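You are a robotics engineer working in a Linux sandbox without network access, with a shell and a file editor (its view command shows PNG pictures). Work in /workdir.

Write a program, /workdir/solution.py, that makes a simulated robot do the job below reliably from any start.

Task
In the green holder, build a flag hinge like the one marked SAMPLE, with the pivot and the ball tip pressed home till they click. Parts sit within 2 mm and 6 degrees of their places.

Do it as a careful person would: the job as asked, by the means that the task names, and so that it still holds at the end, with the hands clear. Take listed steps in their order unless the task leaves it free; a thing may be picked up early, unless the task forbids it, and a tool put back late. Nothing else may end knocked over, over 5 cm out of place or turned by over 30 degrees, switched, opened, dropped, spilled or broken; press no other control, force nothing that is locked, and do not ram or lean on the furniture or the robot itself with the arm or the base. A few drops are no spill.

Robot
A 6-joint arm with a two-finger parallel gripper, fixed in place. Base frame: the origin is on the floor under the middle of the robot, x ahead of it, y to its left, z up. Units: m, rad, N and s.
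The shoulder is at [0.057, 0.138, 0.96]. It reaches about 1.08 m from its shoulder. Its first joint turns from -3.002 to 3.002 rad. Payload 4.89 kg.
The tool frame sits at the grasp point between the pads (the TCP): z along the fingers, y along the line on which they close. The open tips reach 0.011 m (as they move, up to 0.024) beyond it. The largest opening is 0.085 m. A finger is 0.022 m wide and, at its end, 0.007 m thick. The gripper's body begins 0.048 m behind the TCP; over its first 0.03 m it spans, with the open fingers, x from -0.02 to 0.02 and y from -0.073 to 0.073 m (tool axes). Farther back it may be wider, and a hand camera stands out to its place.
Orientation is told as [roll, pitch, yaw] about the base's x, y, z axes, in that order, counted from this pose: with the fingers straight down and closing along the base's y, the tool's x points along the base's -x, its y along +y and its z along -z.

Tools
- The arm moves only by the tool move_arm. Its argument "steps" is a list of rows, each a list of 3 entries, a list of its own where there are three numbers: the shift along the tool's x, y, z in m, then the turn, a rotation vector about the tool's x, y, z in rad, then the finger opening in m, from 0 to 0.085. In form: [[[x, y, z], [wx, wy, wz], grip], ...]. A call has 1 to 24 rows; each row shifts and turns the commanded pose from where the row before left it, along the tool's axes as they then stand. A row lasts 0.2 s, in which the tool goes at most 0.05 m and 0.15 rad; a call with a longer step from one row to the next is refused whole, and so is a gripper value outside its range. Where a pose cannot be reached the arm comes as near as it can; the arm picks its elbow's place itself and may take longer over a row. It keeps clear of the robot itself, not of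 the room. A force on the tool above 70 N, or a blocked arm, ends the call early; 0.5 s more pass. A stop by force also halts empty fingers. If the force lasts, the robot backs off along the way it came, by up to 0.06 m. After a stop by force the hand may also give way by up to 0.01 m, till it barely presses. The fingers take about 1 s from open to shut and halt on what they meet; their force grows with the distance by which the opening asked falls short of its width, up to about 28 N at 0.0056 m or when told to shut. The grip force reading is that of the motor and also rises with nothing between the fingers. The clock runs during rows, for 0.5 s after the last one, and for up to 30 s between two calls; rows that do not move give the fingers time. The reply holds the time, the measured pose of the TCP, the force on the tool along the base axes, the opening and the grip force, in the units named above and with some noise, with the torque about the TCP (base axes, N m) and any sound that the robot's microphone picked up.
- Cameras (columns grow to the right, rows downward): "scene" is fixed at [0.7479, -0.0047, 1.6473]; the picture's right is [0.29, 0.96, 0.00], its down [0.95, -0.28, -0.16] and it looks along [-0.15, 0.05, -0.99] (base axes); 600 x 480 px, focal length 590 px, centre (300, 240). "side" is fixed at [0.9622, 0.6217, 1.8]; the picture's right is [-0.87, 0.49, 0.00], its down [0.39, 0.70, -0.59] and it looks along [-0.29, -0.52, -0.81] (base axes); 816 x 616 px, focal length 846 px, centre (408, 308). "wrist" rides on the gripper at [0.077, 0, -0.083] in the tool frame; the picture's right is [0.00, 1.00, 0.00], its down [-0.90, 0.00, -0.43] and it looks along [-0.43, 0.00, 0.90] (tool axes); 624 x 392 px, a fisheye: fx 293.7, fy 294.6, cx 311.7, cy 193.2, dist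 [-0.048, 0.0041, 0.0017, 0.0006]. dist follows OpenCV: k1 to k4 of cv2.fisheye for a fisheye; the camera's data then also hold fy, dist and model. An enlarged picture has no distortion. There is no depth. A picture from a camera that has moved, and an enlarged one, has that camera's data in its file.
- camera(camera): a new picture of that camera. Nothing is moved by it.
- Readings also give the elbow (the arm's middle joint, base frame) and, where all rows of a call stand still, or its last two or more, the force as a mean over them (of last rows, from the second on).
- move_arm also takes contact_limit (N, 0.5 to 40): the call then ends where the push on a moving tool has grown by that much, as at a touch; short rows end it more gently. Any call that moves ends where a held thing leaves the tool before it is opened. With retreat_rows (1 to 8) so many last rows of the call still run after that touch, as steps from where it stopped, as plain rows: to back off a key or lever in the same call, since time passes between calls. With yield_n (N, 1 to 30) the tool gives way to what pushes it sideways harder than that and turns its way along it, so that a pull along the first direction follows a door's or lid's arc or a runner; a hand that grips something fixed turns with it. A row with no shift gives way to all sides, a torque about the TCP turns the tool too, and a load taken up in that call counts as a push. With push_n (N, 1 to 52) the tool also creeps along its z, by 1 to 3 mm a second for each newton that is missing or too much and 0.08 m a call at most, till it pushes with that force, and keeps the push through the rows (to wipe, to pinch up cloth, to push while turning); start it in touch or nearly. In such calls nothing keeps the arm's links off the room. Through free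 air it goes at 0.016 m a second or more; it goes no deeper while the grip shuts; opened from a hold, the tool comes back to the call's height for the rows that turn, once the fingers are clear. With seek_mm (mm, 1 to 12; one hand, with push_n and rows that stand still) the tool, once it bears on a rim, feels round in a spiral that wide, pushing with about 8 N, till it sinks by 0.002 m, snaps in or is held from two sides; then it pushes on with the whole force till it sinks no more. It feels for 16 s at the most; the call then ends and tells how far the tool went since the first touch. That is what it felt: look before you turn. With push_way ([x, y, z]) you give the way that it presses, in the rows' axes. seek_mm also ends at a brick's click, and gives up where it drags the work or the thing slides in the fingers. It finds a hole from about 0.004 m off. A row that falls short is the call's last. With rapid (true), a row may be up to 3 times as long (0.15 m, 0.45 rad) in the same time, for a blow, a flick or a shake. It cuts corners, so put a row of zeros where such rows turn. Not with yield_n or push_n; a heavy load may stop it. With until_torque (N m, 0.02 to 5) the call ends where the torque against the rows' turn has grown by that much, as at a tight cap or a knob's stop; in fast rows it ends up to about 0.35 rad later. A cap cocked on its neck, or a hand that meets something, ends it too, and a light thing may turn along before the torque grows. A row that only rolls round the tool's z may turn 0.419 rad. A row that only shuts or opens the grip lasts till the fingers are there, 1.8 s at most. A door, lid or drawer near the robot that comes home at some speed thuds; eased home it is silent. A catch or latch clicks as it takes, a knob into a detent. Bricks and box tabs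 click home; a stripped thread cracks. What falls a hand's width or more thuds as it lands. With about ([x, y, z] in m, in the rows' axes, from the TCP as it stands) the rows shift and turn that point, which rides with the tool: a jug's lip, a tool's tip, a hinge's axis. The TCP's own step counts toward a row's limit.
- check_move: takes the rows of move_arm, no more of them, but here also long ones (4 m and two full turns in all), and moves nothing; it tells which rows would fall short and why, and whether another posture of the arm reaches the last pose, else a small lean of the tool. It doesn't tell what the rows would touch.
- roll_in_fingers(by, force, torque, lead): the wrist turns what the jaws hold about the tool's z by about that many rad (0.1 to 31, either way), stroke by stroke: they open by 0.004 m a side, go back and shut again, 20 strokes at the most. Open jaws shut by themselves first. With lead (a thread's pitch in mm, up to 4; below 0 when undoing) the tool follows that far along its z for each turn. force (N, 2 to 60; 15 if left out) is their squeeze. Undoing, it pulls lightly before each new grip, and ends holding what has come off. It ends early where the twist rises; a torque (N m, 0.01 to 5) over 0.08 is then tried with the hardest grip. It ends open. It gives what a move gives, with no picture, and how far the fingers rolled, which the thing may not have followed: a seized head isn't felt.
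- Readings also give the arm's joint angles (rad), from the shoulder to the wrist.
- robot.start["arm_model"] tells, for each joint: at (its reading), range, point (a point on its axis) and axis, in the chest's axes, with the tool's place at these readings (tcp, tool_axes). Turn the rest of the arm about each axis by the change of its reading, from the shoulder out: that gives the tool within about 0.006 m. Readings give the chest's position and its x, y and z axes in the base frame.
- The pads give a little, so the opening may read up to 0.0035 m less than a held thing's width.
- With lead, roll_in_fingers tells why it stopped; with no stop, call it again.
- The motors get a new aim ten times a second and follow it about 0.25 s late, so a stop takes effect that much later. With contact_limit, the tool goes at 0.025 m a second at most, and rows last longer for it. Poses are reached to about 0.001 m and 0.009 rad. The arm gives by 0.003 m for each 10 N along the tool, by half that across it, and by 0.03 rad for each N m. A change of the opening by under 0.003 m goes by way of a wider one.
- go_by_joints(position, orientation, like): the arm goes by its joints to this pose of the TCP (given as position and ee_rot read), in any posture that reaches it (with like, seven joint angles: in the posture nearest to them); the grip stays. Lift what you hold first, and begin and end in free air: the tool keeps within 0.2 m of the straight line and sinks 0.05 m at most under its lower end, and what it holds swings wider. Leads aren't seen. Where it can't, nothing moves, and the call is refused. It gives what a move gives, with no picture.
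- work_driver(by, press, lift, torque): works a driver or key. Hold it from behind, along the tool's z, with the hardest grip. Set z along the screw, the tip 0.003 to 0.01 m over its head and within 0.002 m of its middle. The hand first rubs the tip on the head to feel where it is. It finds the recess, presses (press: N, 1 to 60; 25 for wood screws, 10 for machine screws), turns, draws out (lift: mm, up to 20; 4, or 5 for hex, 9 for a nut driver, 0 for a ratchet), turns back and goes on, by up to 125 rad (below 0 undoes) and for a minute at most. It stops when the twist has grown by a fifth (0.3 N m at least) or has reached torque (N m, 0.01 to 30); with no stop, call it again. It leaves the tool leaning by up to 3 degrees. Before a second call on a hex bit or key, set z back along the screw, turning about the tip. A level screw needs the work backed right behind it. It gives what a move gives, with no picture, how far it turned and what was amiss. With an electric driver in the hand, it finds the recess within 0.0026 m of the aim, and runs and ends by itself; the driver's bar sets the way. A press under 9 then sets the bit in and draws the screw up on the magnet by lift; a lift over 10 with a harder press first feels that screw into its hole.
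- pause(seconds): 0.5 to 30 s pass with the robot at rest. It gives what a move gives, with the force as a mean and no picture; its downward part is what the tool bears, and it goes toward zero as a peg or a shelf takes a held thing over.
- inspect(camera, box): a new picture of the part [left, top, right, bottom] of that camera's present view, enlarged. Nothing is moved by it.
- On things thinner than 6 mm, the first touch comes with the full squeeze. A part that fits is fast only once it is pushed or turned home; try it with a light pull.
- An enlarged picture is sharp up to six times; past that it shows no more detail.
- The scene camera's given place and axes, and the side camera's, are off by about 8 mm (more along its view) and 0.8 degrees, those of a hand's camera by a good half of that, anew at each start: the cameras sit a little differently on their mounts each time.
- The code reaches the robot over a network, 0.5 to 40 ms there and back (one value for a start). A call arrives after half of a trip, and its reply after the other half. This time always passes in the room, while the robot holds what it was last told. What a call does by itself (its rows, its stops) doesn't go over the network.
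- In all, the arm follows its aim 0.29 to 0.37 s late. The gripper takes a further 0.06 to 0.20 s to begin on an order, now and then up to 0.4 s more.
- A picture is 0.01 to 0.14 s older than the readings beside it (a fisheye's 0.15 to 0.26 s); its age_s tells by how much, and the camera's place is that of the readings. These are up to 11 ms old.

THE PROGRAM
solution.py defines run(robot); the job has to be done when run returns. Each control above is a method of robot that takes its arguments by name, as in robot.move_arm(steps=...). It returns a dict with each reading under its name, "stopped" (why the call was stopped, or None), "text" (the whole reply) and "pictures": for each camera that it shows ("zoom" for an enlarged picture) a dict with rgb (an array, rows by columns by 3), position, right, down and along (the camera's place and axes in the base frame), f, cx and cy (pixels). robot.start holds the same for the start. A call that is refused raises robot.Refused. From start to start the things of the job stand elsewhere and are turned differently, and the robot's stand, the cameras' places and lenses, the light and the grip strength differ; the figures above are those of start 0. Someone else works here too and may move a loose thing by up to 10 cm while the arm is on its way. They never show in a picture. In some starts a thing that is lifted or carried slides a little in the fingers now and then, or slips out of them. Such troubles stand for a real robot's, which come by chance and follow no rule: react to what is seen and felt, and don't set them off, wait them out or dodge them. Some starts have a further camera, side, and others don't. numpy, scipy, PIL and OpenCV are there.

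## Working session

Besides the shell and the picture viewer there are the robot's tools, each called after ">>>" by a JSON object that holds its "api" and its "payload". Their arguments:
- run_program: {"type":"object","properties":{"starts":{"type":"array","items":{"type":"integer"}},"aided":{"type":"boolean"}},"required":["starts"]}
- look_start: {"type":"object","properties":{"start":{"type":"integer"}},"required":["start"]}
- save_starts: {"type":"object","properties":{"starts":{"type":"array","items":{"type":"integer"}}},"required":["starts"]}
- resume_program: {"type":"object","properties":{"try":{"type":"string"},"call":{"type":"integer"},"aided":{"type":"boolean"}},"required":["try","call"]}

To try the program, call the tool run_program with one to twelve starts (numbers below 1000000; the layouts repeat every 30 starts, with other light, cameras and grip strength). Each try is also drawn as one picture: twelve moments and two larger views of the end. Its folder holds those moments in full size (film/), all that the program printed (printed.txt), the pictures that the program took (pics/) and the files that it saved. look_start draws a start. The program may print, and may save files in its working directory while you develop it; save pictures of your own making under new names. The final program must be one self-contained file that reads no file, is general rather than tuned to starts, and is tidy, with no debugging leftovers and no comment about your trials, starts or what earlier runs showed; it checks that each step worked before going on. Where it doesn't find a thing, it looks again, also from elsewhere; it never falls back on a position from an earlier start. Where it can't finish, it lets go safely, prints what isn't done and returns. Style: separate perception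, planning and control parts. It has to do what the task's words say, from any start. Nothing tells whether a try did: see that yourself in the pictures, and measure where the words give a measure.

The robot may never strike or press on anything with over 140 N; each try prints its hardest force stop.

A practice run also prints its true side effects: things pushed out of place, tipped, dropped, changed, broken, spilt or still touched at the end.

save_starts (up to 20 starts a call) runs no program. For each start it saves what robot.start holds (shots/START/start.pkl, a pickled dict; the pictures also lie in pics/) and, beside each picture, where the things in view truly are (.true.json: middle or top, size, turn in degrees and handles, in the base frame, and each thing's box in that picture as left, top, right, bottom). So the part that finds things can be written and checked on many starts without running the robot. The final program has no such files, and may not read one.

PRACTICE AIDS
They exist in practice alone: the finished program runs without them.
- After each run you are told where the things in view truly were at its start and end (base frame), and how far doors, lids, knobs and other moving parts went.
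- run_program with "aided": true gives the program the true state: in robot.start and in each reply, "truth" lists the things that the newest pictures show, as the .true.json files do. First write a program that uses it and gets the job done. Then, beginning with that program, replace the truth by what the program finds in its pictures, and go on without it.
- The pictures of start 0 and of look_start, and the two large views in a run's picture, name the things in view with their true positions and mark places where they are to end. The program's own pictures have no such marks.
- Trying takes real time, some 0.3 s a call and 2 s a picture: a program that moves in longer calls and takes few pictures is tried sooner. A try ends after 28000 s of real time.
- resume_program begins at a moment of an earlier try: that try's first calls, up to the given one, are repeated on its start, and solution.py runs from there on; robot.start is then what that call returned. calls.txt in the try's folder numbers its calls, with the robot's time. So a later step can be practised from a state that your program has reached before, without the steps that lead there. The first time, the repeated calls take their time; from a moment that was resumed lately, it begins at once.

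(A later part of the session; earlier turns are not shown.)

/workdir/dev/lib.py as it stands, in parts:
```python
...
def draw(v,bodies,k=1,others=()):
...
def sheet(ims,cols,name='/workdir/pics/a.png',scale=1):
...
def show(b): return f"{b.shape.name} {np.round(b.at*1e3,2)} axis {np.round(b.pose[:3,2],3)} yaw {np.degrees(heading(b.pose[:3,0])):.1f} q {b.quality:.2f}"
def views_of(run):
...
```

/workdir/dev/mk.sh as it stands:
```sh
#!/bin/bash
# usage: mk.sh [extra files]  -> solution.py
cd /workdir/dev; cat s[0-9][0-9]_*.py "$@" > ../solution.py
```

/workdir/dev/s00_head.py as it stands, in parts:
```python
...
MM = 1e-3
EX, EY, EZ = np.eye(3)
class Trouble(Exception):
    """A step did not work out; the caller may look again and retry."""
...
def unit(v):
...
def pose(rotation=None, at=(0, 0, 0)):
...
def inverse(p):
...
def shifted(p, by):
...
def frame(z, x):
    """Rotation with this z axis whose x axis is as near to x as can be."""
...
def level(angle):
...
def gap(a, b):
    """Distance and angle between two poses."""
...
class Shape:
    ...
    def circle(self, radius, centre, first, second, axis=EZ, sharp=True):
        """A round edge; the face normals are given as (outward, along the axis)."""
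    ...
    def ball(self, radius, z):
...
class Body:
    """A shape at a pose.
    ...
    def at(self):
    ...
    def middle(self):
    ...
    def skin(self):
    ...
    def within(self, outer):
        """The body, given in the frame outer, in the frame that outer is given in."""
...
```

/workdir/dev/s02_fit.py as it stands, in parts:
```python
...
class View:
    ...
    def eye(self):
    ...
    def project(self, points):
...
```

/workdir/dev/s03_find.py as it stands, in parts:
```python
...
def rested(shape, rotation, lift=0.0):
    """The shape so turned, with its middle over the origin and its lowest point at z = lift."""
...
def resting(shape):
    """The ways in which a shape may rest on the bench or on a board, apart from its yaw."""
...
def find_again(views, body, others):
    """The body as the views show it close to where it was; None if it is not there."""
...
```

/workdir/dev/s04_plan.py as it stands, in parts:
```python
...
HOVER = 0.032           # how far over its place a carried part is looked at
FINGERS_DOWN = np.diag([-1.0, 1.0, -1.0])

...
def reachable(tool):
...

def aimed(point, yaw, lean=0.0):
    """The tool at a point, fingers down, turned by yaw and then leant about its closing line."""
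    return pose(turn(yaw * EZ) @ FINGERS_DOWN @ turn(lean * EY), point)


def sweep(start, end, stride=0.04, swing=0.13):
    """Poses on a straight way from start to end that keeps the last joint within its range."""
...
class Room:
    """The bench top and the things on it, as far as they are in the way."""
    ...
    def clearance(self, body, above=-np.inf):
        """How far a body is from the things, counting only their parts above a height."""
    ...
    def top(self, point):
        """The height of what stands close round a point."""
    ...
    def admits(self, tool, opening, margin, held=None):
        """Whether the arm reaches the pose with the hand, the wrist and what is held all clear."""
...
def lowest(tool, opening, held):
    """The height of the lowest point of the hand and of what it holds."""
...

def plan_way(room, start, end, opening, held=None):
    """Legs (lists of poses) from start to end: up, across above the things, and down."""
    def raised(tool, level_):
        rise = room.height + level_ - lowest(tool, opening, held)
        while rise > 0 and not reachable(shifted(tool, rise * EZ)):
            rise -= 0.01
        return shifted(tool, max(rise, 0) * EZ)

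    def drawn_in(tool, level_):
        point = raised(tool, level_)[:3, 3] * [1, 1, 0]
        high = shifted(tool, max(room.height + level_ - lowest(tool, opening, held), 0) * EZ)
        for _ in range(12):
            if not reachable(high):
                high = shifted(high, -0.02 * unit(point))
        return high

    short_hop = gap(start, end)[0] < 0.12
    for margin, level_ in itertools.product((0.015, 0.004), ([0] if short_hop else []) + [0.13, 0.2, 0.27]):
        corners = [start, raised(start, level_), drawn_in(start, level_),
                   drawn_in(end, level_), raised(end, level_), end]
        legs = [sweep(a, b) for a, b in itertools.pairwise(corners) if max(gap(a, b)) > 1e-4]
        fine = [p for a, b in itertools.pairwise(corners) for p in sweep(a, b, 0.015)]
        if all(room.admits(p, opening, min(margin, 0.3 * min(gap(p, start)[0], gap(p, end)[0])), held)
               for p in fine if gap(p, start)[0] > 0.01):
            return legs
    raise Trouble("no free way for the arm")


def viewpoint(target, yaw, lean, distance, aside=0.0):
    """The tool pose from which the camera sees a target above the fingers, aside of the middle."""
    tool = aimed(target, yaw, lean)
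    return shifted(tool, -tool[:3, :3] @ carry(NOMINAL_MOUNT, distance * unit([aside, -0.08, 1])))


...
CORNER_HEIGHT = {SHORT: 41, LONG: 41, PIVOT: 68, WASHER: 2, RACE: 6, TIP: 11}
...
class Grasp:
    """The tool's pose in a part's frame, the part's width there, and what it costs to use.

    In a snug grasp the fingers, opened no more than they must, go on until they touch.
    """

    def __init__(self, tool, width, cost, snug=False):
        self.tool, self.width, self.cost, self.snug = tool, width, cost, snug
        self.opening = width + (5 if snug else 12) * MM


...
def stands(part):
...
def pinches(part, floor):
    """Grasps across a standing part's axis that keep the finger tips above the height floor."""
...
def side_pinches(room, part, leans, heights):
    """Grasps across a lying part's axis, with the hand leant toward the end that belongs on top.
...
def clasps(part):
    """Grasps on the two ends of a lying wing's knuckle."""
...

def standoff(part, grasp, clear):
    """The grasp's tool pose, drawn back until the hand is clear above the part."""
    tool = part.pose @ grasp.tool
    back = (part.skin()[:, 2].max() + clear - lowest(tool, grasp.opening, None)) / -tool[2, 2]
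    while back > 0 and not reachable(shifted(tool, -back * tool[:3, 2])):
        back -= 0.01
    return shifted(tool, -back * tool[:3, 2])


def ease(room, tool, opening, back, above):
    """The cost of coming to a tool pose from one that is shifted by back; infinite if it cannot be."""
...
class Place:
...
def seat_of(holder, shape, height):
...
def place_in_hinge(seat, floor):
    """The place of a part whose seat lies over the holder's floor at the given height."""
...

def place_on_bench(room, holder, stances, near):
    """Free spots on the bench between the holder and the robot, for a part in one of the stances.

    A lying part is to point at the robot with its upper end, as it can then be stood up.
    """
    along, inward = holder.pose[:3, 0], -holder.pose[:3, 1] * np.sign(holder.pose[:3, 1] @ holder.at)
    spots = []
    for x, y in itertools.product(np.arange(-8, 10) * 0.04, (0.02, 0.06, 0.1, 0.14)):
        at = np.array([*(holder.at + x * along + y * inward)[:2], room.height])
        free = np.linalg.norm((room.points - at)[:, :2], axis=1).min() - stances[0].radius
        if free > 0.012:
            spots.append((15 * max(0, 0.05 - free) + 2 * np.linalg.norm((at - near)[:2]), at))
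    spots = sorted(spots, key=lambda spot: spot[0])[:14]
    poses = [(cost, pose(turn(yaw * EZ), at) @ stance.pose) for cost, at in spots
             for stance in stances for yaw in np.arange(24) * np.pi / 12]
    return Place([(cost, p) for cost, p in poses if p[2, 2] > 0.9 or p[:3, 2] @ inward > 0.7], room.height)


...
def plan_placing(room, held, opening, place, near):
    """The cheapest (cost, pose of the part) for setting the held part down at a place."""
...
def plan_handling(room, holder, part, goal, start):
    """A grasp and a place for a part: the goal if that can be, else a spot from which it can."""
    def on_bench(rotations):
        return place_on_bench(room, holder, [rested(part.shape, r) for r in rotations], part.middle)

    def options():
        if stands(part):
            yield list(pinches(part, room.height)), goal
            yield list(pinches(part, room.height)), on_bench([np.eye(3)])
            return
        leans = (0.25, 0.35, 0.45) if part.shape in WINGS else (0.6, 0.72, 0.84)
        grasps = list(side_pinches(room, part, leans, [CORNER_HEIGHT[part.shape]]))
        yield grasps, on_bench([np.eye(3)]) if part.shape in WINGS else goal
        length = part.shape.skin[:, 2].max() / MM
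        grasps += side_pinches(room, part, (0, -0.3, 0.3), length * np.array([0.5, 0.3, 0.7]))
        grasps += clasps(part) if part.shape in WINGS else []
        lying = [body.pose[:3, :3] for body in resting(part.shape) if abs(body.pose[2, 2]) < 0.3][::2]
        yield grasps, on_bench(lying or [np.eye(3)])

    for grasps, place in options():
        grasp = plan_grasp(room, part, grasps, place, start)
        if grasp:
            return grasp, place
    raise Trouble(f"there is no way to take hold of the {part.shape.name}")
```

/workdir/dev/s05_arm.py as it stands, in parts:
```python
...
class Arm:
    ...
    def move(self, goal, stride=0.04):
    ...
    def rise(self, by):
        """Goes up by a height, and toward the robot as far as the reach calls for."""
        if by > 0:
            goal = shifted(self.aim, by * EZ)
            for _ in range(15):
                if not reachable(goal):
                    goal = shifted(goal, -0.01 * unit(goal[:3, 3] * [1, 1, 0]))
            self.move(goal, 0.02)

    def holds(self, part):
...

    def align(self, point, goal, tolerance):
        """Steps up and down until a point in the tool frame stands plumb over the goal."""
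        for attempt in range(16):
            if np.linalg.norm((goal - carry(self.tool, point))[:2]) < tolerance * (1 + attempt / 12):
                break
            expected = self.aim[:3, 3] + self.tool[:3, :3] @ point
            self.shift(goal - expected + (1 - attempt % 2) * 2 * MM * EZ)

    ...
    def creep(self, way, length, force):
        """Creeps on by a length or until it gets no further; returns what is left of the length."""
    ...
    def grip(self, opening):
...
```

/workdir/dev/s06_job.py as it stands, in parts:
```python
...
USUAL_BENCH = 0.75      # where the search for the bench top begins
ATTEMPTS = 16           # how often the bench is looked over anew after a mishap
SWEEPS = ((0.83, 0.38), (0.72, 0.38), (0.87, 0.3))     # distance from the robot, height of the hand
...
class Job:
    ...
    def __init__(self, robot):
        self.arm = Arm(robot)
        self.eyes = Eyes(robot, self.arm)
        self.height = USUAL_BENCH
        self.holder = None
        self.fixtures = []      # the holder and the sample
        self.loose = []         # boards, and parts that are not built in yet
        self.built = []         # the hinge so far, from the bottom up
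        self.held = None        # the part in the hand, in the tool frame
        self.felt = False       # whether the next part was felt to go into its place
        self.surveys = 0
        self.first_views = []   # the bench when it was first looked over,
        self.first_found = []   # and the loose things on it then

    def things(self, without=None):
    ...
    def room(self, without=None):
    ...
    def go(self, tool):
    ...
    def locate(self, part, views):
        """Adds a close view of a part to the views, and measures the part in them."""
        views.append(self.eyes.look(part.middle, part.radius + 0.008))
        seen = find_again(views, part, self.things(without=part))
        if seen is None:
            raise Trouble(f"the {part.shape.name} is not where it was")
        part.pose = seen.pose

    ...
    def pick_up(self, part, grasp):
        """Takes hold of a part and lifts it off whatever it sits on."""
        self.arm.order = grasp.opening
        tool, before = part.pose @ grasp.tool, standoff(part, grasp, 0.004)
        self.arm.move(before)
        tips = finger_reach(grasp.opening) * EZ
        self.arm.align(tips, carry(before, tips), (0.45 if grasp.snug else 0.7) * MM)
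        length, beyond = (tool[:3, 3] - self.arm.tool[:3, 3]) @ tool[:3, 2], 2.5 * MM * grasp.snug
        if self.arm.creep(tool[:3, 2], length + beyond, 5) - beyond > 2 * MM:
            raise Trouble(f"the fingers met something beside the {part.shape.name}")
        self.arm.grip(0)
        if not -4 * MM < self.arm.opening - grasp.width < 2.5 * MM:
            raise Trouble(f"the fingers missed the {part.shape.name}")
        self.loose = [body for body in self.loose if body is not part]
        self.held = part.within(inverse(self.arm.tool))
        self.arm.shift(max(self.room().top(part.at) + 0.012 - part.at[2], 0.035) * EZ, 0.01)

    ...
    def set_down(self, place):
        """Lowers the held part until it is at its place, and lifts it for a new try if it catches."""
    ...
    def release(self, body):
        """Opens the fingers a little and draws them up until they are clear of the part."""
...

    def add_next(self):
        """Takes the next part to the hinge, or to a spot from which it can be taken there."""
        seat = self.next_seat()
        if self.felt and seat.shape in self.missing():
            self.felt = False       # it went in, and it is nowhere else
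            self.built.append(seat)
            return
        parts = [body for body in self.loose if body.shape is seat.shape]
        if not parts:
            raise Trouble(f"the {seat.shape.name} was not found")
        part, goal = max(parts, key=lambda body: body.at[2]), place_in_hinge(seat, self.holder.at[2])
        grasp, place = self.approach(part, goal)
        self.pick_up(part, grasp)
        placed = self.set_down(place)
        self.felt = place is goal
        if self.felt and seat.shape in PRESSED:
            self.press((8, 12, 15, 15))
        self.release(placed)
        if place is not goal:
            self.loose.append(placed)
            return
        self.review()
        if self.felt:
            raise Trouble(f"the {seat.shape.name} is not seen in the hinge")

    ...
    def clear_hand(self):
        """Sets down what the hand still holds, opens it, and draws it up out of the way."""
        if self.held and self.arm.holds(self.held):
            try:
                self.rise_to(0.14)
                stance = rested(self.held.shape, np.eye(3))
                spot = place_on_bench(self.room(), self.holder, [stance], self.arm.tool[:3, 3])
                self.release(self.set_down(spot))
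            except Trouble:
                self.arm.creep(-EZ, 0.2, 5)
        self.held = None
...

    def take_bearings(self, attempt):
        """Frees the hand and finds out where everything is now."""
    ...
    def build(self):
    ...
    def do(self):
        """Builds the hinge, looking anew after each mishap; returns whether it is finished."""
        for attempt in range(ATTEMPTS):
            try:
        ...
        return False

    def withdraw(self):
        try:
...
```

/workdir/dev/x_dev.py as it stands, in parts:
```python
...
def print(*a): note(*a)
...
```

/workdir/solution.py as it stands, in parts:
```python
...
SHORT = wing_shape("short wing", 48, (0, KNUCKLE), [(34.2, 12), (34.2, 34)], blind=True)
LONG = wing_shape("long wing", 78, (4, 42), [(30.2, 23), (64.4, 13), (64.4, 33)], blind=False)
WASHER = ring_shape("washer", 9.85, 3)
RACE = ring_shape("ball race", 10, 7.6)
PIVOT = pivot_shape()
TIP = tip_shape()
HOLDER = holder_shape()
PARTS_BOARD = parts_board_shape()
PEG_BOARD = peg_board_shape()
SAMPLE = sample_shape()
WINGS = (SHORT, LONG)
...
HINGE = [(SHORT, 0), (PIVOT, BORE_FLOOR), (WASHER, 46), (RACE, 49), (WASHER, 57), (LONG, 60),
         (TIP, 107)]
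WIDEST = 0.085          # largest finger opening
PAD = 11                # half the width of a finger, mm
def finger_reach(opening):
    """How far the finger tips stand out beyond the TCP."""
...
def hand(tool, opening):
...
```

```bash
cd /workdir; for r in 014_start21 015_start21 015_start4 016_start1 017_start6 018_start10 018_start14; do echo == $r; grep -vE "view|find_|fit " runs/$r/log.txt | grep -B7 -E "^   #.*held thing left" | cut -c1-130 | grep -vE "push_n|^> (set_down|line_up)"; done
```

```text
== 014_start21
< approach 16s
> pick_up short wing [834.3, -3.5, 757.4] ax [0.044, -0.963, 0.268] yaw -175.1 q 0.73
   #34 t96.4 [4]  p[849.4, -36.8, 812.0] F[0.01, -0.13, -0.42] w0.0253 g0.0  
   #38 t103.2 [4]  p[842.6, -34.0, 790.1] F[0.15, 1.19, 6.77] w0.02 g22.1  
   #39 t105.3 [7]  p[842.4, -34.8, 822.1] F[-0.1, 0.16, 0.41] w0.0 g17.6 stopped in row 7: the held thing left the tool; the comma
--
> pick_up short wing [756.1, 181.7, 747.9] ax [-0.003, 0.001, 1.0] yaw -65.9 q 0.75
   #138 t323.1 [4]  p[756.7, 181.4, 820.9] F[0.22, 0.04, 0.11] w0.0323 g0.0  
   #139 t324.5 [4]  p[755.4, 181.9, 823.1] F[0.04, 0.06, 0.2] w0.0323 g0.2  
   #143 t331.2 [4]  p[755.6, 182.3, 793.3] F[-0.35, 0.15, 0.15] w0.0201 g21.5  
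   #144 t333.8 [7]  p[755.6, 182.3, 828.1] F[0.19, 0.02, 0.16] w0.0 g16.2 stopped in row 7: the held thing left the tool; the comm
== 015_start21
   #211 t409.0 [4]  p[930.3, 247.4, 783.9] F[0.0, 0.35, 0.14] w0.0201 g21.0  
   #212 t411.9 [7]  p[930.4, 247.1, 819.2] F[-0.01, 0.06, -0.37] w0.0201 g22.2  
< pick_up 21s
   #213 t415.0 [14]  p[905.5, 221.6, 908.3] F[1.3, -1.6, 2.1] w0.0 g18.0 stopped in row 9: the held thing left the tool; the comma
== 015_start4
   #195 t372.0 [4]  p[834.2, -311.8, 791.5] F[0.11, -0.07, 0.09] w0.0203 g41.6  
   #196 t374.0 [7]  p[833.5, -313.0, 827.3] F[0.29, -0.06, -1.47] w0.0203 g42.0  
   #197 t376.0 [14]  p[832.9, -291.0, 924.9] F[0.2, 1.4, 2.1] w0.0001 g31.1 stopped in row 7: the held thing left the tool; the co
== 016_start1
   #211 t419.2 [4]  p[796.5, 109.1, 786.5] F[0.09, 0.09, 0.16] w0.0201 g33.7  
   #212 t421.3 [7]  p[796.8, 109.1, 821.4] F[-0.08, 0.1, -0.23] w0.0201 g33.7  
   #213 t424.2 [11]  p[909.2, 34.5, 934.5] F[1.02, -0.42, 1.09] w0.0 g24.8 stopped in row 11: the held thing left the tool; the co
== 017_start6
   #41 t95.6 [4]  p[827.4, -306.6, 794.3] F[0.06, -0.06, 0.31] w0.0201 g22.9  
   #42 t97.7 [7]  p[827.0, -305.5, 828.2] F[-0.11, -0.26, -1.36] w0.0201 g23.1  
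   #43 t99.9 [24]  p[825.4, -278.0, 923.4] F[-0.2, 1.0, -0.7] w0.0002 g17.6 stopped in row 8: the held thing left the tool; the co
--
   #67 t168.7 [4]  p[796.2, -236.1, 804.4] F[0.04, 0.2, 0.13] w0.0247 g0.0  
   #68 t170.2 [4]  p[796.0, -236.1, 805.4] F[-0.04, 0.03, 0.11] w0.0247 g0.0  
   #73 t178.4 [4]  p[796.1, -252.3, 781.6] F[-0.46, 0.22, 4.81] w0.0201 g22.7  
   #74 t180.9 [7]  p[796.6, -252.8, 813.6] F[0.08, 0.13, 0.01] w0.0 g18.5 stopped in row 7: the held thing left the tool; the comm
== 018_start10
   #121 t341.0 [4]  p[754.8, 225.3, 796.8] F[0.1, 0.02, 0.09] w0.0198 g37.7  
   #122 t343.1 [7]  p[754.9, 224.5, 830.7] F[-0.05, -0.02, -1.3] w0.0198 g38.3  
   #123 t346.7 [20]  p[894.3, 142.5, 928.3] F[0.4, 0.4, -1.3] w0.0 g27.6 stopped in row 15: the held thing left the tool; the comm
--
   #176 t484.2 [4]  p[739.7, 210.9, 781.8] F[-0.56, -0.17, 3.22] w0.0203 g37.9  
   #177 t486.2 [7]  p[739.9, 211.0, 814.5] F[-0.04, -0.06, -1.56] w0.0203 g37.6  
   #178 t491.1 [19]  p[774.2, 180.0, 824.5] F[-0.31, -0.11, -0.95] w0.0203 g38.2  
> measure_held
   #180 t498.6 [24]  p[779.8, 220.4, 922.3] F[0.2, 0.3, 0.2] w0.0 g30.9 stopped in row 24: the held thing left the tool; the comma
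--
   #236 t673.9 [4]  p[753.8, 185.4, 796.2] F[0.08, -0.04, 0.07] w0.0202 g37.8  
   #237 t675.9 [7]  p[753.3, 185.2, 830.6] F[-0.17, -0.09, -1.39] w0.0202 g37.8  
   #238 t679.7 [20]  p[908.0, 135.3, 928.6] F[0.9, 0.0, 0.0] w0.0001 g30.8 stopped in row 16: the held thing left the tool; the co
--
   #453 t1196.1 [4]  p[826.8, 181.1, 782.2] F[-0.56, 0.7, 5.36] w0.0199 g37.5  
   #454 t1198.2 [7]  p[825.5, 180.8, 815.0] F[0.08, -0.06, -1.63] w0.0199 g37.7  
   #455 t1203.8 [24]  p[773.1, 134.7, 913.0] F[0.3, -1.6, 0.3] w0.0001 g26.8 stopped in row 24: the held thing left the tool; the 
--
   #595 t1536.3 [4]  p[894.0, 307.0, 788.7] F[-0.3, -0.06, 2.72] w0.0195 g37.8  
   #596 t1538.3 [7]  p[893.6, 307.8, 822.7] F[-0.19, 0.22, -0.5] w0.0195 g37.6  
   #597 t1542.1 [24]  p[900.6, 223.4, 916.7] F[-0.2, 0.2, -0.6] w0.0002 g31.0 stopped in row 15: the held thing left the tool; the
== 018_start14
   #148 t380.2 [4]  p[907.8, 110.2, 850.2] F[0.33, -0.14, 0.13] w0.0098 g20.7  
   #149 t382.7 [8]  p[907.0, 111.0, 895.0] F[-0.09, -0.12, -0.36] w0.0 g17.2  
   #150 t383.6 [14]  p[906.9, 110.8, 894.9] F[-0.3, 0.0, 0.7] w0.0 g16.5 stopped in row 1: the held thing left the tool; the comma
--
   #406 t962.7 [4]  p[808.3, -70.7, 773.4] F[-1.36, 0.13, 3.04] w0.0192 g20.6  
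   #407 t964.9 [7]  p[809.3, -70.4, 807.3] F[-0.07, 0.08, -0.48] w0.0192 g20.9  
   #408 t967.5 [24]  p[822.4, -68.1, 907.0] F[-0.7, 0.8, 0.3] w0.0001 g17.2 stopped in row 9: the held thing left the tool; the co
```

```bash
cd /workdir; grep -vE "^   #" runs/018_start10/log.txt | tail -22 | cut -c1-150; cat > /tmp/p1.py <<'E'
import sys; sys.path.insert(0,'/workdir/dev')
exec(open('/workdir/dev/lib.py').read())
SH={s.name:s for s in (SHORT,LONG,WASHER,RACE,PIVOT,TIP,HOLDER,PARTS_BOARD,PEG_BOARD,SAMPLE)}
def scene(run,k=-1):
    L=open(f'/workdir/runs/{run}/log.txt').read().split('\n'); blocks=[]; cur=[]
    for l in L:
        m=re.match(r'^       ([a-z ]+) (\[.*?\]) ax (\[.*?\]) yaw (\S+) q',l)
        if m:
            z=unit(eval(m[3])); h=level(np.radians(float(m[4]))); x=np.cross(np.cross(EZ,h),z); x*=np.sign(x@h)
            cur.append(Body(SH[m[1]],pose(frame(z,x),np.array(eval(m[2]))*MM)))
        elif cur: blocks.append(cur); cur=[]
    return blocks[k]
if __name__=='__main__':
  for run,shape in (('018_start13',LONG),('018_start10',TIP)):
    B=scene(run); V,F=views_of(run); part=[b for b in B if b.shape is shape][0]
    ks=[k for k in F if k[1]==shape.name]; print(run,show(part)); 
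    if shape is LONG: part.pose=F[max(ks)]
    print(part.pose)
    holder=B[0]; room=Room(holder.at[2]-0.008,[b for b in B if b is not part])
    leans = (0.25, 0.35, 0.45) if part.shape in WINGS else (0.6, 0.72, 0.84)
    g1=list(side_pinches(room, part, leans, [CORNER_HEIGHT[part.shape]]))
    length = part.shape.skin[:, 2].max() / MM
    g2=list(side_pinches(room, part, (0, -0.3, 0.3), length * np.array([0.5, 0.3, 0.7])))
    g3=list(clasps(part)) if shape in WINGS else []
    for g in (g1,g2,g3):
        print(len(g),sum(reachable(part.pose@x.tool) for x in g),sum(np.isfinite(ease(room,part.pose@x.tool,x.opening,-0.06*(part.pose@x.tool)[:3,2],part.skin()[:,2].min()+MM)) for x in g))
    i=max(ks)[0]; sheet([draw(V[j],[part]) for j in (i-2,i-1,i)],3,name=f'/workdir/pics/{shape.name[:4]}.png',scale=.7)
E
python /tmp/p1.py; python -c "
import cv2,numpy as np
cv2.imwrite('/workdir/pics/a.png',np.vstack([cv2.imread('/workdir/pics/long.png'),cv2.imread('/workdir/pics/ball.png')]))"
```

```text
       short wing [909.9, 134.9, 758.7] ax [-0.0, 0.002, 1.0] yaw -90.1 q 0.00
       pivot [909.9, 134.9, 770.7] ax [-0.0, 0.002, 1.0] yaw -90.1 q 0.00
       washer [909.8, 135.0, 804.7] ax [-0.0, 0.002, 1.0] yaw -90.1 q 0.00
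       ball race [909.8, 135.0, 807.7] ax [-0.0, 0.002, 1.0] yaw -90.1 q 0.00
       washer [909.8, 135.0, 815.7] ax [-0.0, 0.002, 1.0] yaw -90.1 q 0.00
       long wing [909.8, 135.0, 818.7] ax [-0.0, 0.002, 1.0] yaw 89.9 q 0.00
< search 26s
< take_stock 61s
< take_bearings 64s
> add_next
> approach ball tip [962.8, 349.6, 761.1] ax [-0.859, -0.502, -0.101] yaw -59.6 q 0.86
!! there is no way to take hold of the ball tip
Mishap: there is no way to take hold of the ball tip.
Mishap: there is no way to take hold of the ball tip.
Mishap: there is no way to take hold of the ball tip.
Mishap: there is no way to take hold of the ball tip.
Mishap: there is no way to take hold of the ball tip.
Mishap: there is no way to take hold of the ball tip.
Mishap: there is no way to take hold of the ball tip.
> withdraw
> clear_hand
Not done: fitting the ball tip
018_start13 long wing [967.2 -16.2 758.7] axis [0.896 0.443 0.   ] yaw 180.0 q 0.00
[[-0.323  0.303  0.896  0.967]
 [ 0.653 -0.614  0.443 -0.016]
 [ 0.685  0.728  0.     0.759]
 [ 0.     0.     0.     1.   ]]
0 0 0
0 0 0
6 2 0
018_start10 ball tip [962.8 349.6 761.1] axis [-0.859 -0.502 -0.101] yaw -59.6 q 0.00
[[ 0.506 -0.079 -0.859  0.963]
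 [-0.862 -0.066 -0.502  0.35 ]
 [-0.017  0.995 -0.101  0.761]
 [ 0.     0.     0.     1.   ]]
0 0 0
0 0 0
0 0 0
```

View /workdir/pics/a.png

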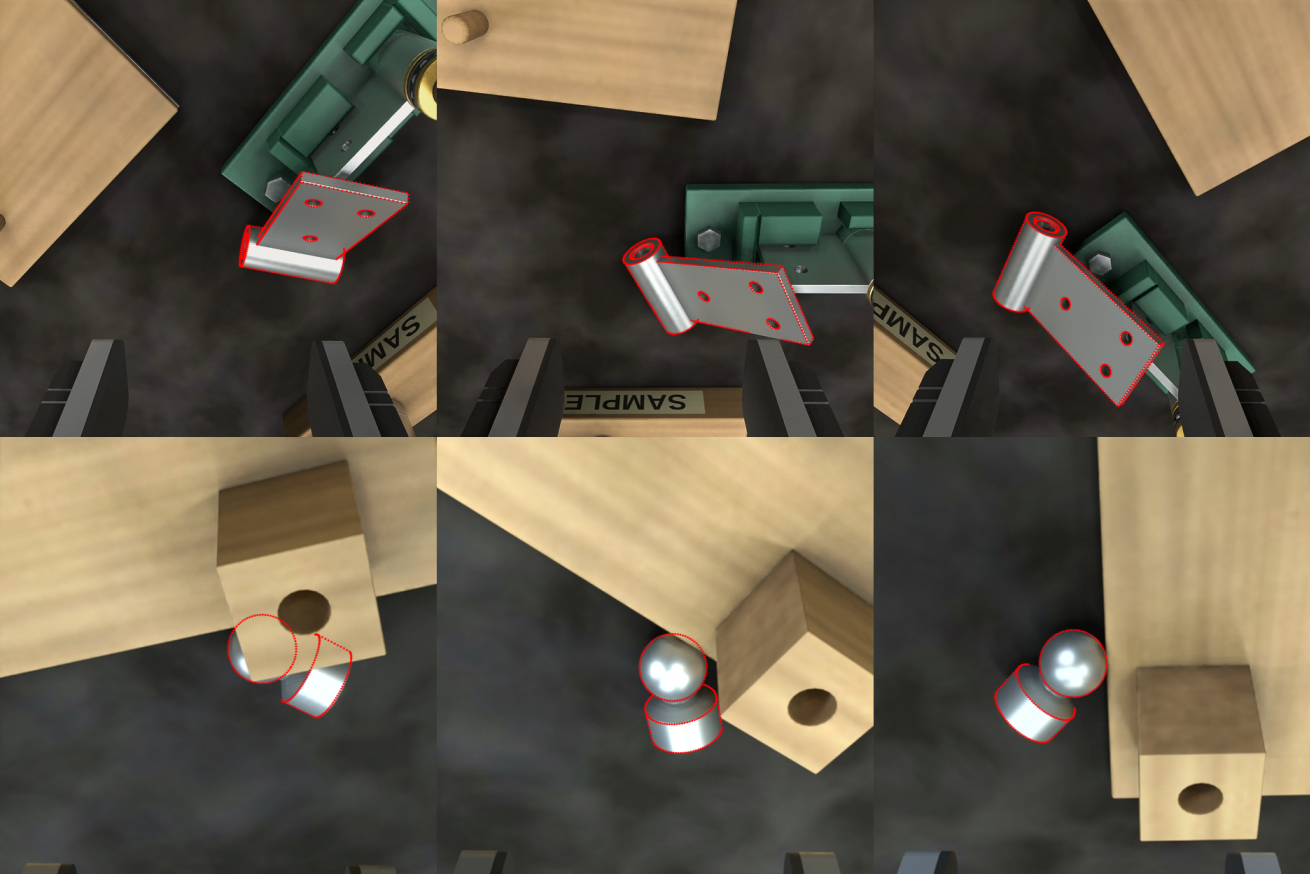

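```bash
cd /workdir/dev; mkdir -p /workdir/dev/bak; cp s0*.py bak/; python - <<'E'
import re
p='s04_plan.py'; s=open(p).read()
a=s.index('def plan_way('); b=s.index('def viewpoint(')
new='''def way_over(room, start, end, opening, held, height):
    """Legs (lists of poses) from start up to a height above the bench, across, and down to end."""
    def corners(tool):
        rise = max(room.height + height - lowest(tool, opening, held), 0)
        high = shifted(tool, rise * EZ)
        while rise > 0 and not reachable(shifted(tool, rise * EZ)):
            rise -= 0.01
        return [tool, shifted(tool, max(rise, 0) * EZ), drawn_in(high)]

    return [sweep(a, b) for a, b in itertools.pairwise(corners(start) + corners(end)[::-1]) if max(gap(a, b)) > 1e-4]


def way_along(room, start, end, opening, held):
    """Legs from start to end that lift a part no higher than the things on its way call for."""
    def needed(tool):
        least = room.height + CARRY_HEIGHT - lowest(tool, opening, held)
        rises = least + np.arange(16) * 0.01
        return next((rise for rise in rises if room.admits(shifted(tool, rise * EZ), opening, 0.02, held)), least)

    line = [start, *sweep(start, end, 0.025)]
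    heights = np.array([tool[2, 3] + needed(tool) for tool in line])
    heights[[0, -1]] = np.maximum(heights[[0, -1]], (start[2, 3], end[2, 3]))
    rows = np.arange(len(line))
    ramps = (heights - 0.028 * np.abs(rows[:, None] - rows)).max(axis=1)
    line = [shifted(tool, (z - tool[2, 3]) * EZ) for tool, z in zip(line, ramps)]
    return [sweep(start, line[0], 0.02), line[1:], sweep(line[-1], end, 0.02)]


def plan_way(room, start, end, opening, held=None):
    """The legs of a free way from start to end."""
    @functools.cache
    def way(height):
        if height is None:
            return way_along(room, start, end, opening, held)
        return way_over(room, start, end, opening, held, height)

    heights = [0] * (gap(start, end)[0] < 0.12) + [None] * bool(held) + [0.13, 0.2, 0.27]
    for margin, height in itertools.product((0.015, 0.004), heights):
        rows = itertools.pairwise([start, *itertools.chain(*way(height))])
        if all(room.admits(p, opening, min(margin, 0.3 * min(gap(p, start)[0], gap(p, end)[0])), held)
               for a, b in rows for p in sweep(a, b, 0.015) if gap(p, start)[0] > 0.01):
            return way(height)
    raise Trouble("no free way for the arm")


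'''
s=s[:a]+new+s[b:]
s=s.replace('''def aimed(point''','''def drawn_in(tool):
    """The tool pose, shifted toward the robot as far as the reach calls for."""
    inward = -unit(tool[:3, 3] * [1, 1, 0])
    poses = [shifted(tool, step * 0.01 * inward) for step in range(24)]
    return next(filter(reachable, poses), tool)


def aimed(point''')
s=s.replace('''FINGERS_DOWN =''','''CARRY_HEIGHT = 0.055    # a part that is carried so high clears the wings wherever they stand
FINGERS_DOWN =''')
s=s.replace('''    In a snug grasp the fingers, opened no more than they must, go on until they touch.
    """

    def __init__(self, tool, width, cost, snug=False):
        self.tool, self.width, self.cost, self.snug = tool, width, cost, snug
''','''    In a snug grasp the fingers, opened no more than they must, go on until they touch.
    In a rough one the part may turn as the fingers shut on it.
    """

    def __init__(self, tool, width, cost, snug=False, rough=False):
        self.tool, self.width, self.cost, self.snug, self.rough = tool, width, cost, snug, rough
''')
s=s.replace('''def standoff(''','''def grabs(room, part):
    """Rough grasps from above across whatever comes between the fingers, for a part in any pose.

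    It is best if the pads meet the part right opposite each other, well up from their tips,
    and close to its middle.
    """
    skin, back = part.skin(), inverse(part.pose)
    heights = [z for z in room.height + np.array([1.5, 11.5, 20, 28, 38, 50]) * MM if z < skin[:, 2].max() - 5 * MM]
    for yaw, lean, z in itertools.product(np.arange(24) * np.pi / 12, (0, -0.25, 0.25, -0.5, 0.5), heights):
        axes = aimed((0, 0, 0), yaw, lean)[:3, :3]
        points = (skin - part.middle) @ axes
        for x in np.arange(points[:, 0].min() + 5 * MM, points[:, 0].max() - 4 * MM, 4 * MM):
            tips = (z + abs(np.sin(lean)) * PAD * MM - part.middle[2] - x * axes[2, 0]) / axes[2, 2]
            inside = points[(np.abs(points[:, 0] - x) < PAD * MM) & (points[:, 2] < tips)]
            width = np.ptp(inside[:, 1]) if len(inside) > 5 else 0
            if not 3 * MM < width < WIDEST - 12 * MM:
                continue
            left, right = (inside[side * inside[:, 1] > (side * inside[:, 1]).max() - 0.7 * MM] for side in (-1, 1))
            skew = np.linalg.norm((left[:, None] - right)[..., ::2], axis=2).min() / width
            bite = tips - max(left[:, 2].min(), right[:, 2].min())
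            at = part.middle + axes @ [x, inside[:, 1].min() + width / 2, tips - finger_reach(width)]
            cost = 4 * skew + 2 * max(0, 1 - bite / (4 * MM)) + 40 * np.hypot(*(at - part.middle)[:2]) + abs(lean)
            yield Grasp(back @ pose(axes, at), width, cost, snug=True, rough=True)


def standoff(''')
s=s.replace('''def place_on_bench(room, holder, stances, near):
    """Free spots on the bench between the holder and the robot, for a part in one of the stances.

    A lying part is to point at the robot with its upper end, as it can then be stood up.
    """''','''def place_on_bench(room, holder, shape, rotations, near, anyhow=False):
    """Free spots on the bench between the holder and the robot, for a part turned in one of some ways.

    Unless it may lie anyhow, a lying part is to point at the robot with its upper end, as it can
    then be stood up.
    """
    stances = [rested(shape, rotation) for rotation in rotations]''')
s=s.replace('''if p[2, 2] > 0.9 or p[:3, 2] @ inward > 0.7], room.height)''','''if anyhow or p[2, 2] > 0.9 or p[:3, 2] @ inward > 0.7], room.height)''')
a=s.index('    def on_bench(rotations):'); b=s.index('    for grasps, place in options():')
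s=s[:a]+'''    def on_bench(rotations, anyhow=False):
        return place_on_bench(room, holder, part.shape, rotations, part.middle, anyhow)

    def options():
        if stands(part):
            yield list(pinches(part, room.height)), goal
            yield list(pinches(part, room.height)), on_bench([np.eye(3)])
        else:
            leans = (0.25, 0.35, 0.45) if part.shape in WINGS else (0.6, 0.72, 0.84)
            grasps = list(side_pinches(room, part, leans, [CORNER_HEIGHT[part.shape]]))
            yield grasps, on_bench([np.eye(3)]) if part.shape in WINGS else goal
            length = part.shape.skin[:, 2].max() / MM
            grasps += side_pinches(room, part, (0, -0.3, 0.3), length * np.array([0.5, 0.3, 0.7]))
            grasps += clasps(part) if part.shape in WINGS else []
            lying = [body.pose[:3, :3] for body in resting(part.shape) if abs(body.pose[2, 2]) < 0.3][::2]
            yield grasps, on_bench(lying or [np.eye(3)])
        yield list(grabs(room, part)), on_bench([part.pose[:3, :3]], anyhow=True)

'''+s[b:]
open(p,'w').write(s)

p='s05_arm.py'; s=open(p).read()
a=s.index('            goal = shifted(self.aim, by * EZ)'); b=s.index('    def align(')
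s=s[:a]+'''            self.move(drawn_in(shifted(self.aim, by * EZ)), 0.02)

    @property
    def holds_something(self):
        return self.order == 0 and self.opening > 1.5 * MM

'''+s[b:]
open(p,'w').write(s)
E
cat > /tmp/p2.py <<'E'
exec(open('/tmp/p1.py').read().split("if __name__")[0])
for run,shape in (('018_start13',LONG),('018_start10',TIP)):
    B=scene(run); V,F=views_of(run); part=[b for b in B if b.shape is shape][0]
    ks=[k for k in F if k[1]==shape.name]
    if shape is LONG: part.pose=F[max(ks)]
    holder=B[0]; room=Room(holder.at[2]-0.008,[b for b in B if b is not part])
    t=time.time(); G=list(grabs(room,part)); print(len(G),time.time()-t)
    seat=seat_of(holder,shape,dict(HINGE)[shape])
    g,p=plan_handling(room,holder,part,place_in_hinge(seat,holder.at[2]),aimed([.8,0,1.0],0))
    T=part.pose@g.tool; print(time.time()-t,g.cost,g.width,g.rough,'\n',T, lowest(T,g.opening,None)-room.height, Room(room.height,[part]).clearance(hand(T,g.opening)))
    i=max(ks)[0]; ims=[]
    for j in (i-2,i-1,i):
        im=draw(V[j],[part]); sk=hand(T,g.opening).skin(); sk=sk[sk[:,2]<T[2,3]+0.012]
        for u in V[j].project(sk): cv2.circle(im,tuple(np.round(u).astype(int).tolist()),2,(0,255,255),-1)
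        ims.append(im)
    sheet(ims,3,name=f'/workdir/pics/{shape.name[:4]}.png',scale=.7)
cv2.imwrite('/workdir/pics/a.png',np.vstack([cv2.imread('/workdir/pics/long.png'),cv2.imread('/workdir/pics/ball.png')]))
E
python /tmp/p2.py
```

```text
8570 2.339998245239258
26.333489179611206 0.7020755542775339 0.03818484497653693 True 
 [[ 0.484 -0.866  0.124  0.975]
 [-0.839 -0.5   -0.214  0.021]
 [ 0.247 -0.    -0.969  0.812]
 [ 0.     0.     0.     1.   ]] 0.038593867948743865 0.002144141753713729
1139 0.20073914527893066
4.9105753898620605 0.6827275091183467 0.03198910436785074 True 
 [[ 0.76  -0.5    0.415  0.951]
 [-0.439 -0.866 -0.24   0.343]
 [ 0.479  0.    -0.878  0.778]
 [ 0.     0.     0.     1.   ]] 0.0019333056694422757 0.0025054478160745734
```

View /workdir/pics/a.png

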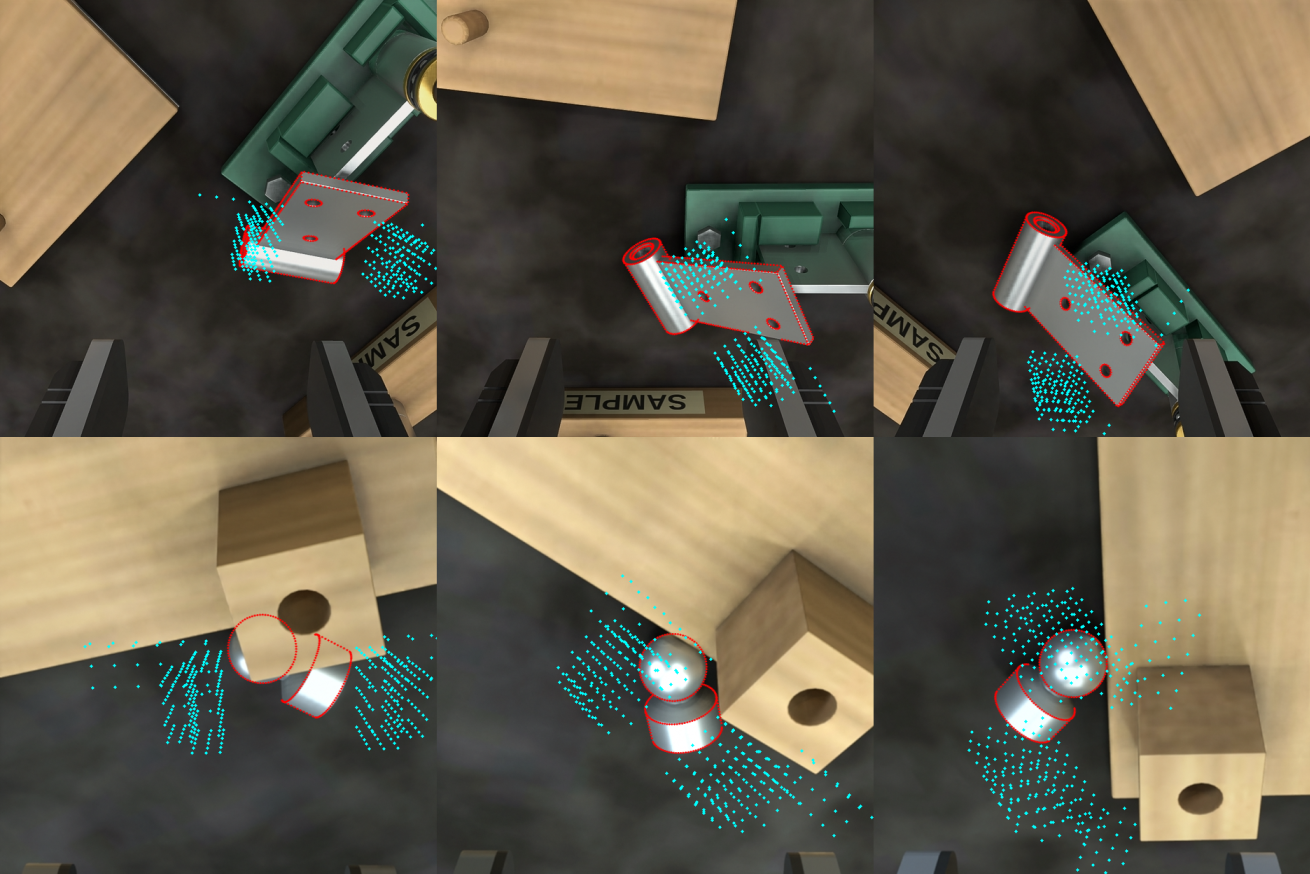

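```bash
cd /workdir/dev; python - <<'E'
p='s06_job.py'; s=open(p).read()
s=s.replace('''ATTEMPTS = 16           # how often the bench is looked over anew after a mishap''','''PATIENCE = 12           # how many mishaps with one part it takes to give up''')
s=s.replace('''        seen = find_again(views, part, self.things(without=part))
        if seen is None:
            raise Trouble(f"the {part.shape.name} is not where it was")
        part.pose''','''        others = self.things(without=part)
        seen = find_again(views, part, others) or find_again(views[-1:], part, others)
        if seen is None:
            raise Trouble(f"the {part.shape.name} is not where it was")
        part.pose''')
s=s.replace('''        if not -4 * MM < self.arm.opening - grasp.width < 2.5 * MM:
            raise''','''        fits = grasp.rough or -4 * MM < self.arm.opening - grasp.width < 2.5 * MM
        if not (fits and self.arm.holds_something):
            raise''')
s=s.replace('''    def add_next(self):''','''    def put_aside(self):
        """Lowers the held part, however it hangs, onto a free spot of the bench and lets it go."""
        body, room = self.held.within(self.arm.tool), self.room()
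        spot = place_on_bench(room, self.holder, body.shape, [body.pose[:3, :3]], body.middle, anyhow=True)
        _, target = plan_placing(room, self.held, self.arm.opening + 0.01, spot, self.arm.aim)
        if target is not None:
            self.go(shifted(target, HOVER * EZ) @ inverse(self.held.pose))
        self.arm.creep(-EZ, lowest(self.arm.tool, self.arm.opening, None) - self.height, 3)
        self.release(self.held.within(self.arm.tool))

    def add_next(self):''')
s=s.replace('''        placed = self.set_down(place)
''','''        if grasp.rough:
            self.put_aside()
            raise Trouble(f"the {seat.shape.name} had to be fetched into the open first")
        placed = self.set_down(place)
''')
a=s.index('        if self.held and self.arm.holds(self.held):'); b=s.index('        self.held = None\n        self.arm.grip(max(')
s=s[:a]+'''        if self.held and self.arm.holds_something:
            try:
                self.arm.rise(0.02)
                self.put_aside()
            except Trouble:
                self.arm.creep(-EZ, lowest(self.arm.tool, self.arm.opening, None) - self.height, 3)
'''+s[b:]
a=s.index('        for attempt in range(ATTEMPTS):'); b=s.index('    def withdraw(')
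s=s[:a]+'''        mishaps = []        # how many parts were built in at each
        while mishaps.count(len(self.built)) < PATIENCE:
            try:
                self.take_bearings(len(mishaps))
                self.build()
                return True
            except Trouble as trouble:
                print(f"Mishap: {trouble}.")
                mishaps.append(len(self.built))
        return False

'''+s[b:]
open(p,'w').write(s)
E
grep -n "holds(" s0*.py; cat > /tmp/p3.py <<'E'
exec(open('/tmp/p1.py').read().split("if __name__")[0])
for run in ('018_start13','018_start10','018_start15','015_start12','016_start1'):
    B=scene(run,0); holder=B[0]; print(run); built=[]
    for shape,h in HINGE:
        part=[b for b in B if b.shape is shape][0]; B=[b for b in B if b is not part]
        room=Room(holder.at[2]-0.008,B+built); seat=seat_of(holder,shape,h); goal=place_in_hinge(seat,holder.at[2])
        g,p=plan_handling(room,holder,part,goal,aimed([.8,0,1.0],0))
        held=Body(shape,inverse(g.tool)); start=shifted(part.pose@g.tool,max(room.top(part.at)+0.012-part.at[2],0.035)*EZ)
        _,target=plan_placing(room,held,g.width+.01,p,start)
        rise=p.entry-Body(shape,target).skin()[:,2].min(); hover=shifted(target,(rise+HOVER)*EZ)@inverse(held.pose)
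        t=time.time(); legs=plan_way(room,start,hover,g.width,held)
        rows=[start]+sum(legs,[]); mx=np.max([gap(a,b) for a,b in itertools.pairwise(rows)],axis=0)
        print(f'  {shape.name:10s} {time.time()-t:.1f}s',mx,[[round((lowest(q,g.width,held)-room.height)*1e3) for q in leg] for leg in legs])
        built.append(seat)
E
python /tmp/p3.py
```

```text
018_start13
  short wing 0.3s [0.014 0.12 ] [[55], [55, 55, 55, 65, 65, 55, 55, 55, 55, 55, 55, 55, 55, 55, 55, 55, 55, 55, 55, 55, 55, 55, 56], [56]]
  pivot      0.1s [0.03  0.035] [[75], [75, 55, 55, 55, 55, 55, 55, 75, 86], [86]]
  washer     0.2s [0.036 0.04 ] [[65], [65, 65, 75, 65, 65, 61, 89, 117, 145, 145, 152], [152]]
  ball race  0.2s [0.035 0.006] [[65], [65, 65, 65, 65, 65, 89, 117, 145, 145, 153], [153]]
  washer     0.2s [0.034 0.006] [[55], [55, 65, 55, 61, 89, 117, 145, 145, 152], [152]]
  long wing  0.2s [0.036 0.012] [[55], [55, 55, 55, 61, 89, 117, 145, 145, 145, 155, 157], [157]]
  ball tip   0.2s [0.034 0.038] [[55], [55, 55, 79, 107, 135, 145, 145, 157], [157]]
018_start10
  short wing 0.1s [0.023 0.036] [[55], [55, 55, 55, 55, 55, 55, 55, 55, 55, 56], [56]]
  pivot      0.1s [0.03  0.024] [[75], [75, 65, 65, 55, 55, 55, 55, 55, 75, 86], [86]]
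  washer     0.2s [0.034 0.038] [[55], [55, 55, 55, 61, 89, 117, 145, 145, 152], [152]]
  ball race  0.2s [0.035 0.027] [[55], [65, 55, 55, 55, 61, 89, 117, 145, 145, 153], [153]]
  washer     0.2s [0.036 0.03 ] [[63, 75], [75, 75, 75, 65, 65, 61, 89, 117, 145, 145, 152], [152]]
  long wing  0.2s [0.031 0.111] [[55], [55, 55, 55, 55, 55, 69, 97, 125, 145, 145, 157], [157]]
  ball tip   0.4s [0.034 0.016] [[55], [55, 79, 107, 135, 135, 135, 135, 145, 157], [157]]
018_start15
  short wing 0.2s [0.017 0.111] [[55], [55, 55, 55, 55, 55, 55, 55, 55, 55, 55, 55, 55, 55, 55, 56], [56]]
  pivot      0.1s [0.031 0.036] [[75], [75, 65, 65, 65, 55, 75, 86], [86]]
  washer     0.2s [0.035 0.017] [[63, 75], [75, 75, 65, 71, 99, 127, 155, 145, 152], [152]]
  ball race  0.2s [0.034 0.074] [[55], [55, 71, 99, 127, 155, 145, 153], [153]]
  washer     0.3s [0.032 0.005] [[71], [99, 127, 155, 155, 145, 152], [152]]
  long wing  0.3s [0.036 0.079] [[55], [55, 55, 55, 55, 55, 55, 61, 89, 117, 145, 145, 145, 155, 157], [157]]
  ball tip   0.3s [0.033 0.056] [[63, 79], [107, 135, 145, 145, 145, 157], [157]]
015_start12
  short wing 0.1s [0.007 0.11 ] [[38, 40, 42, 44, 46, 48, 50, 52, 53, 55, 56]]
  pivot      0.1s [0.032 0.029] [[75], [75, 55, 55, 55, 55, 55, 75, 86], [86]]
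  washer     0.3s [0.035 0.036] [[64, 75], [75, 65, 55, 61, 89, 117, 145, 145, 152], [152]]
  ball race  0.3s [0.035 0.037] [[55], [55, 71, 99, 127, 155, 145, 153], [153]]
  washer     0.2s [0.033 0.035] [[55], [75, 99, 127, 155, 145, 152], [152]]
  long wing  0.3s [0.036 0.114] [[55], [55, 55, 55, 55, 55, 55, 61, 89, 117, 145, 145, 145, 155, 157], [157]]
  ball tip   0.5s [0.034 0.029] [[55], [67, 95, 107, 135, 135, 145, 155, 157], [157]]
016_start1
  short wing 0.1s [0.007 0.106] [[37, 38, 39, 40, 42, 43, 44, 45, 46, 47, 49, 50, 51, 52, 54, 55, 56]]
  pivot      0.1s [0.029 0.031] [[75], [75, 75, 55, 55, 55, 75, 86], [86]]
  washer     0.2s [0.035 0.024] [[55], [65, 65, 65, 65, 89, 117, 145, 145, 152], [152]]
  ball race  0.3s [0.035 0.029] [[55], [75, 75, 75, 71, 99, 127, 155, 145, 153], [153]]
  washer     0.3s [0.036 0.023] [[63, 75], [75, 75, 75, 75, 99, 127, 155, 145, 152], [152]]
  long wing  0.6s [0.032 0.098] [[55], [55, 55, 55, 55, 55, 55, 55, 55, 55, 55, 61, 89, 117, 145, 145, 145, 145, 145, 157], [157]]
  ball tip   0.3s [0.033 0.019] [[55], [55, 61, 89, 117, 145, 145, 155, 157], [157]]
```

```bash
cd /workdir/dev; ./mk.sh x_dev.py; python -m pyflakes ../solution.py 2>/dev/null | head; python -c "import sys; sys.path.insert(0,'/workdir'); import solution"; rm -rf /workdir/__pycache__; du -sh /workdir/runs; df -h /workdir | tail -1
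```

```text
1.9G	/workdir/runs
/dev/vda        252G  3.4G   78G   5% /
```

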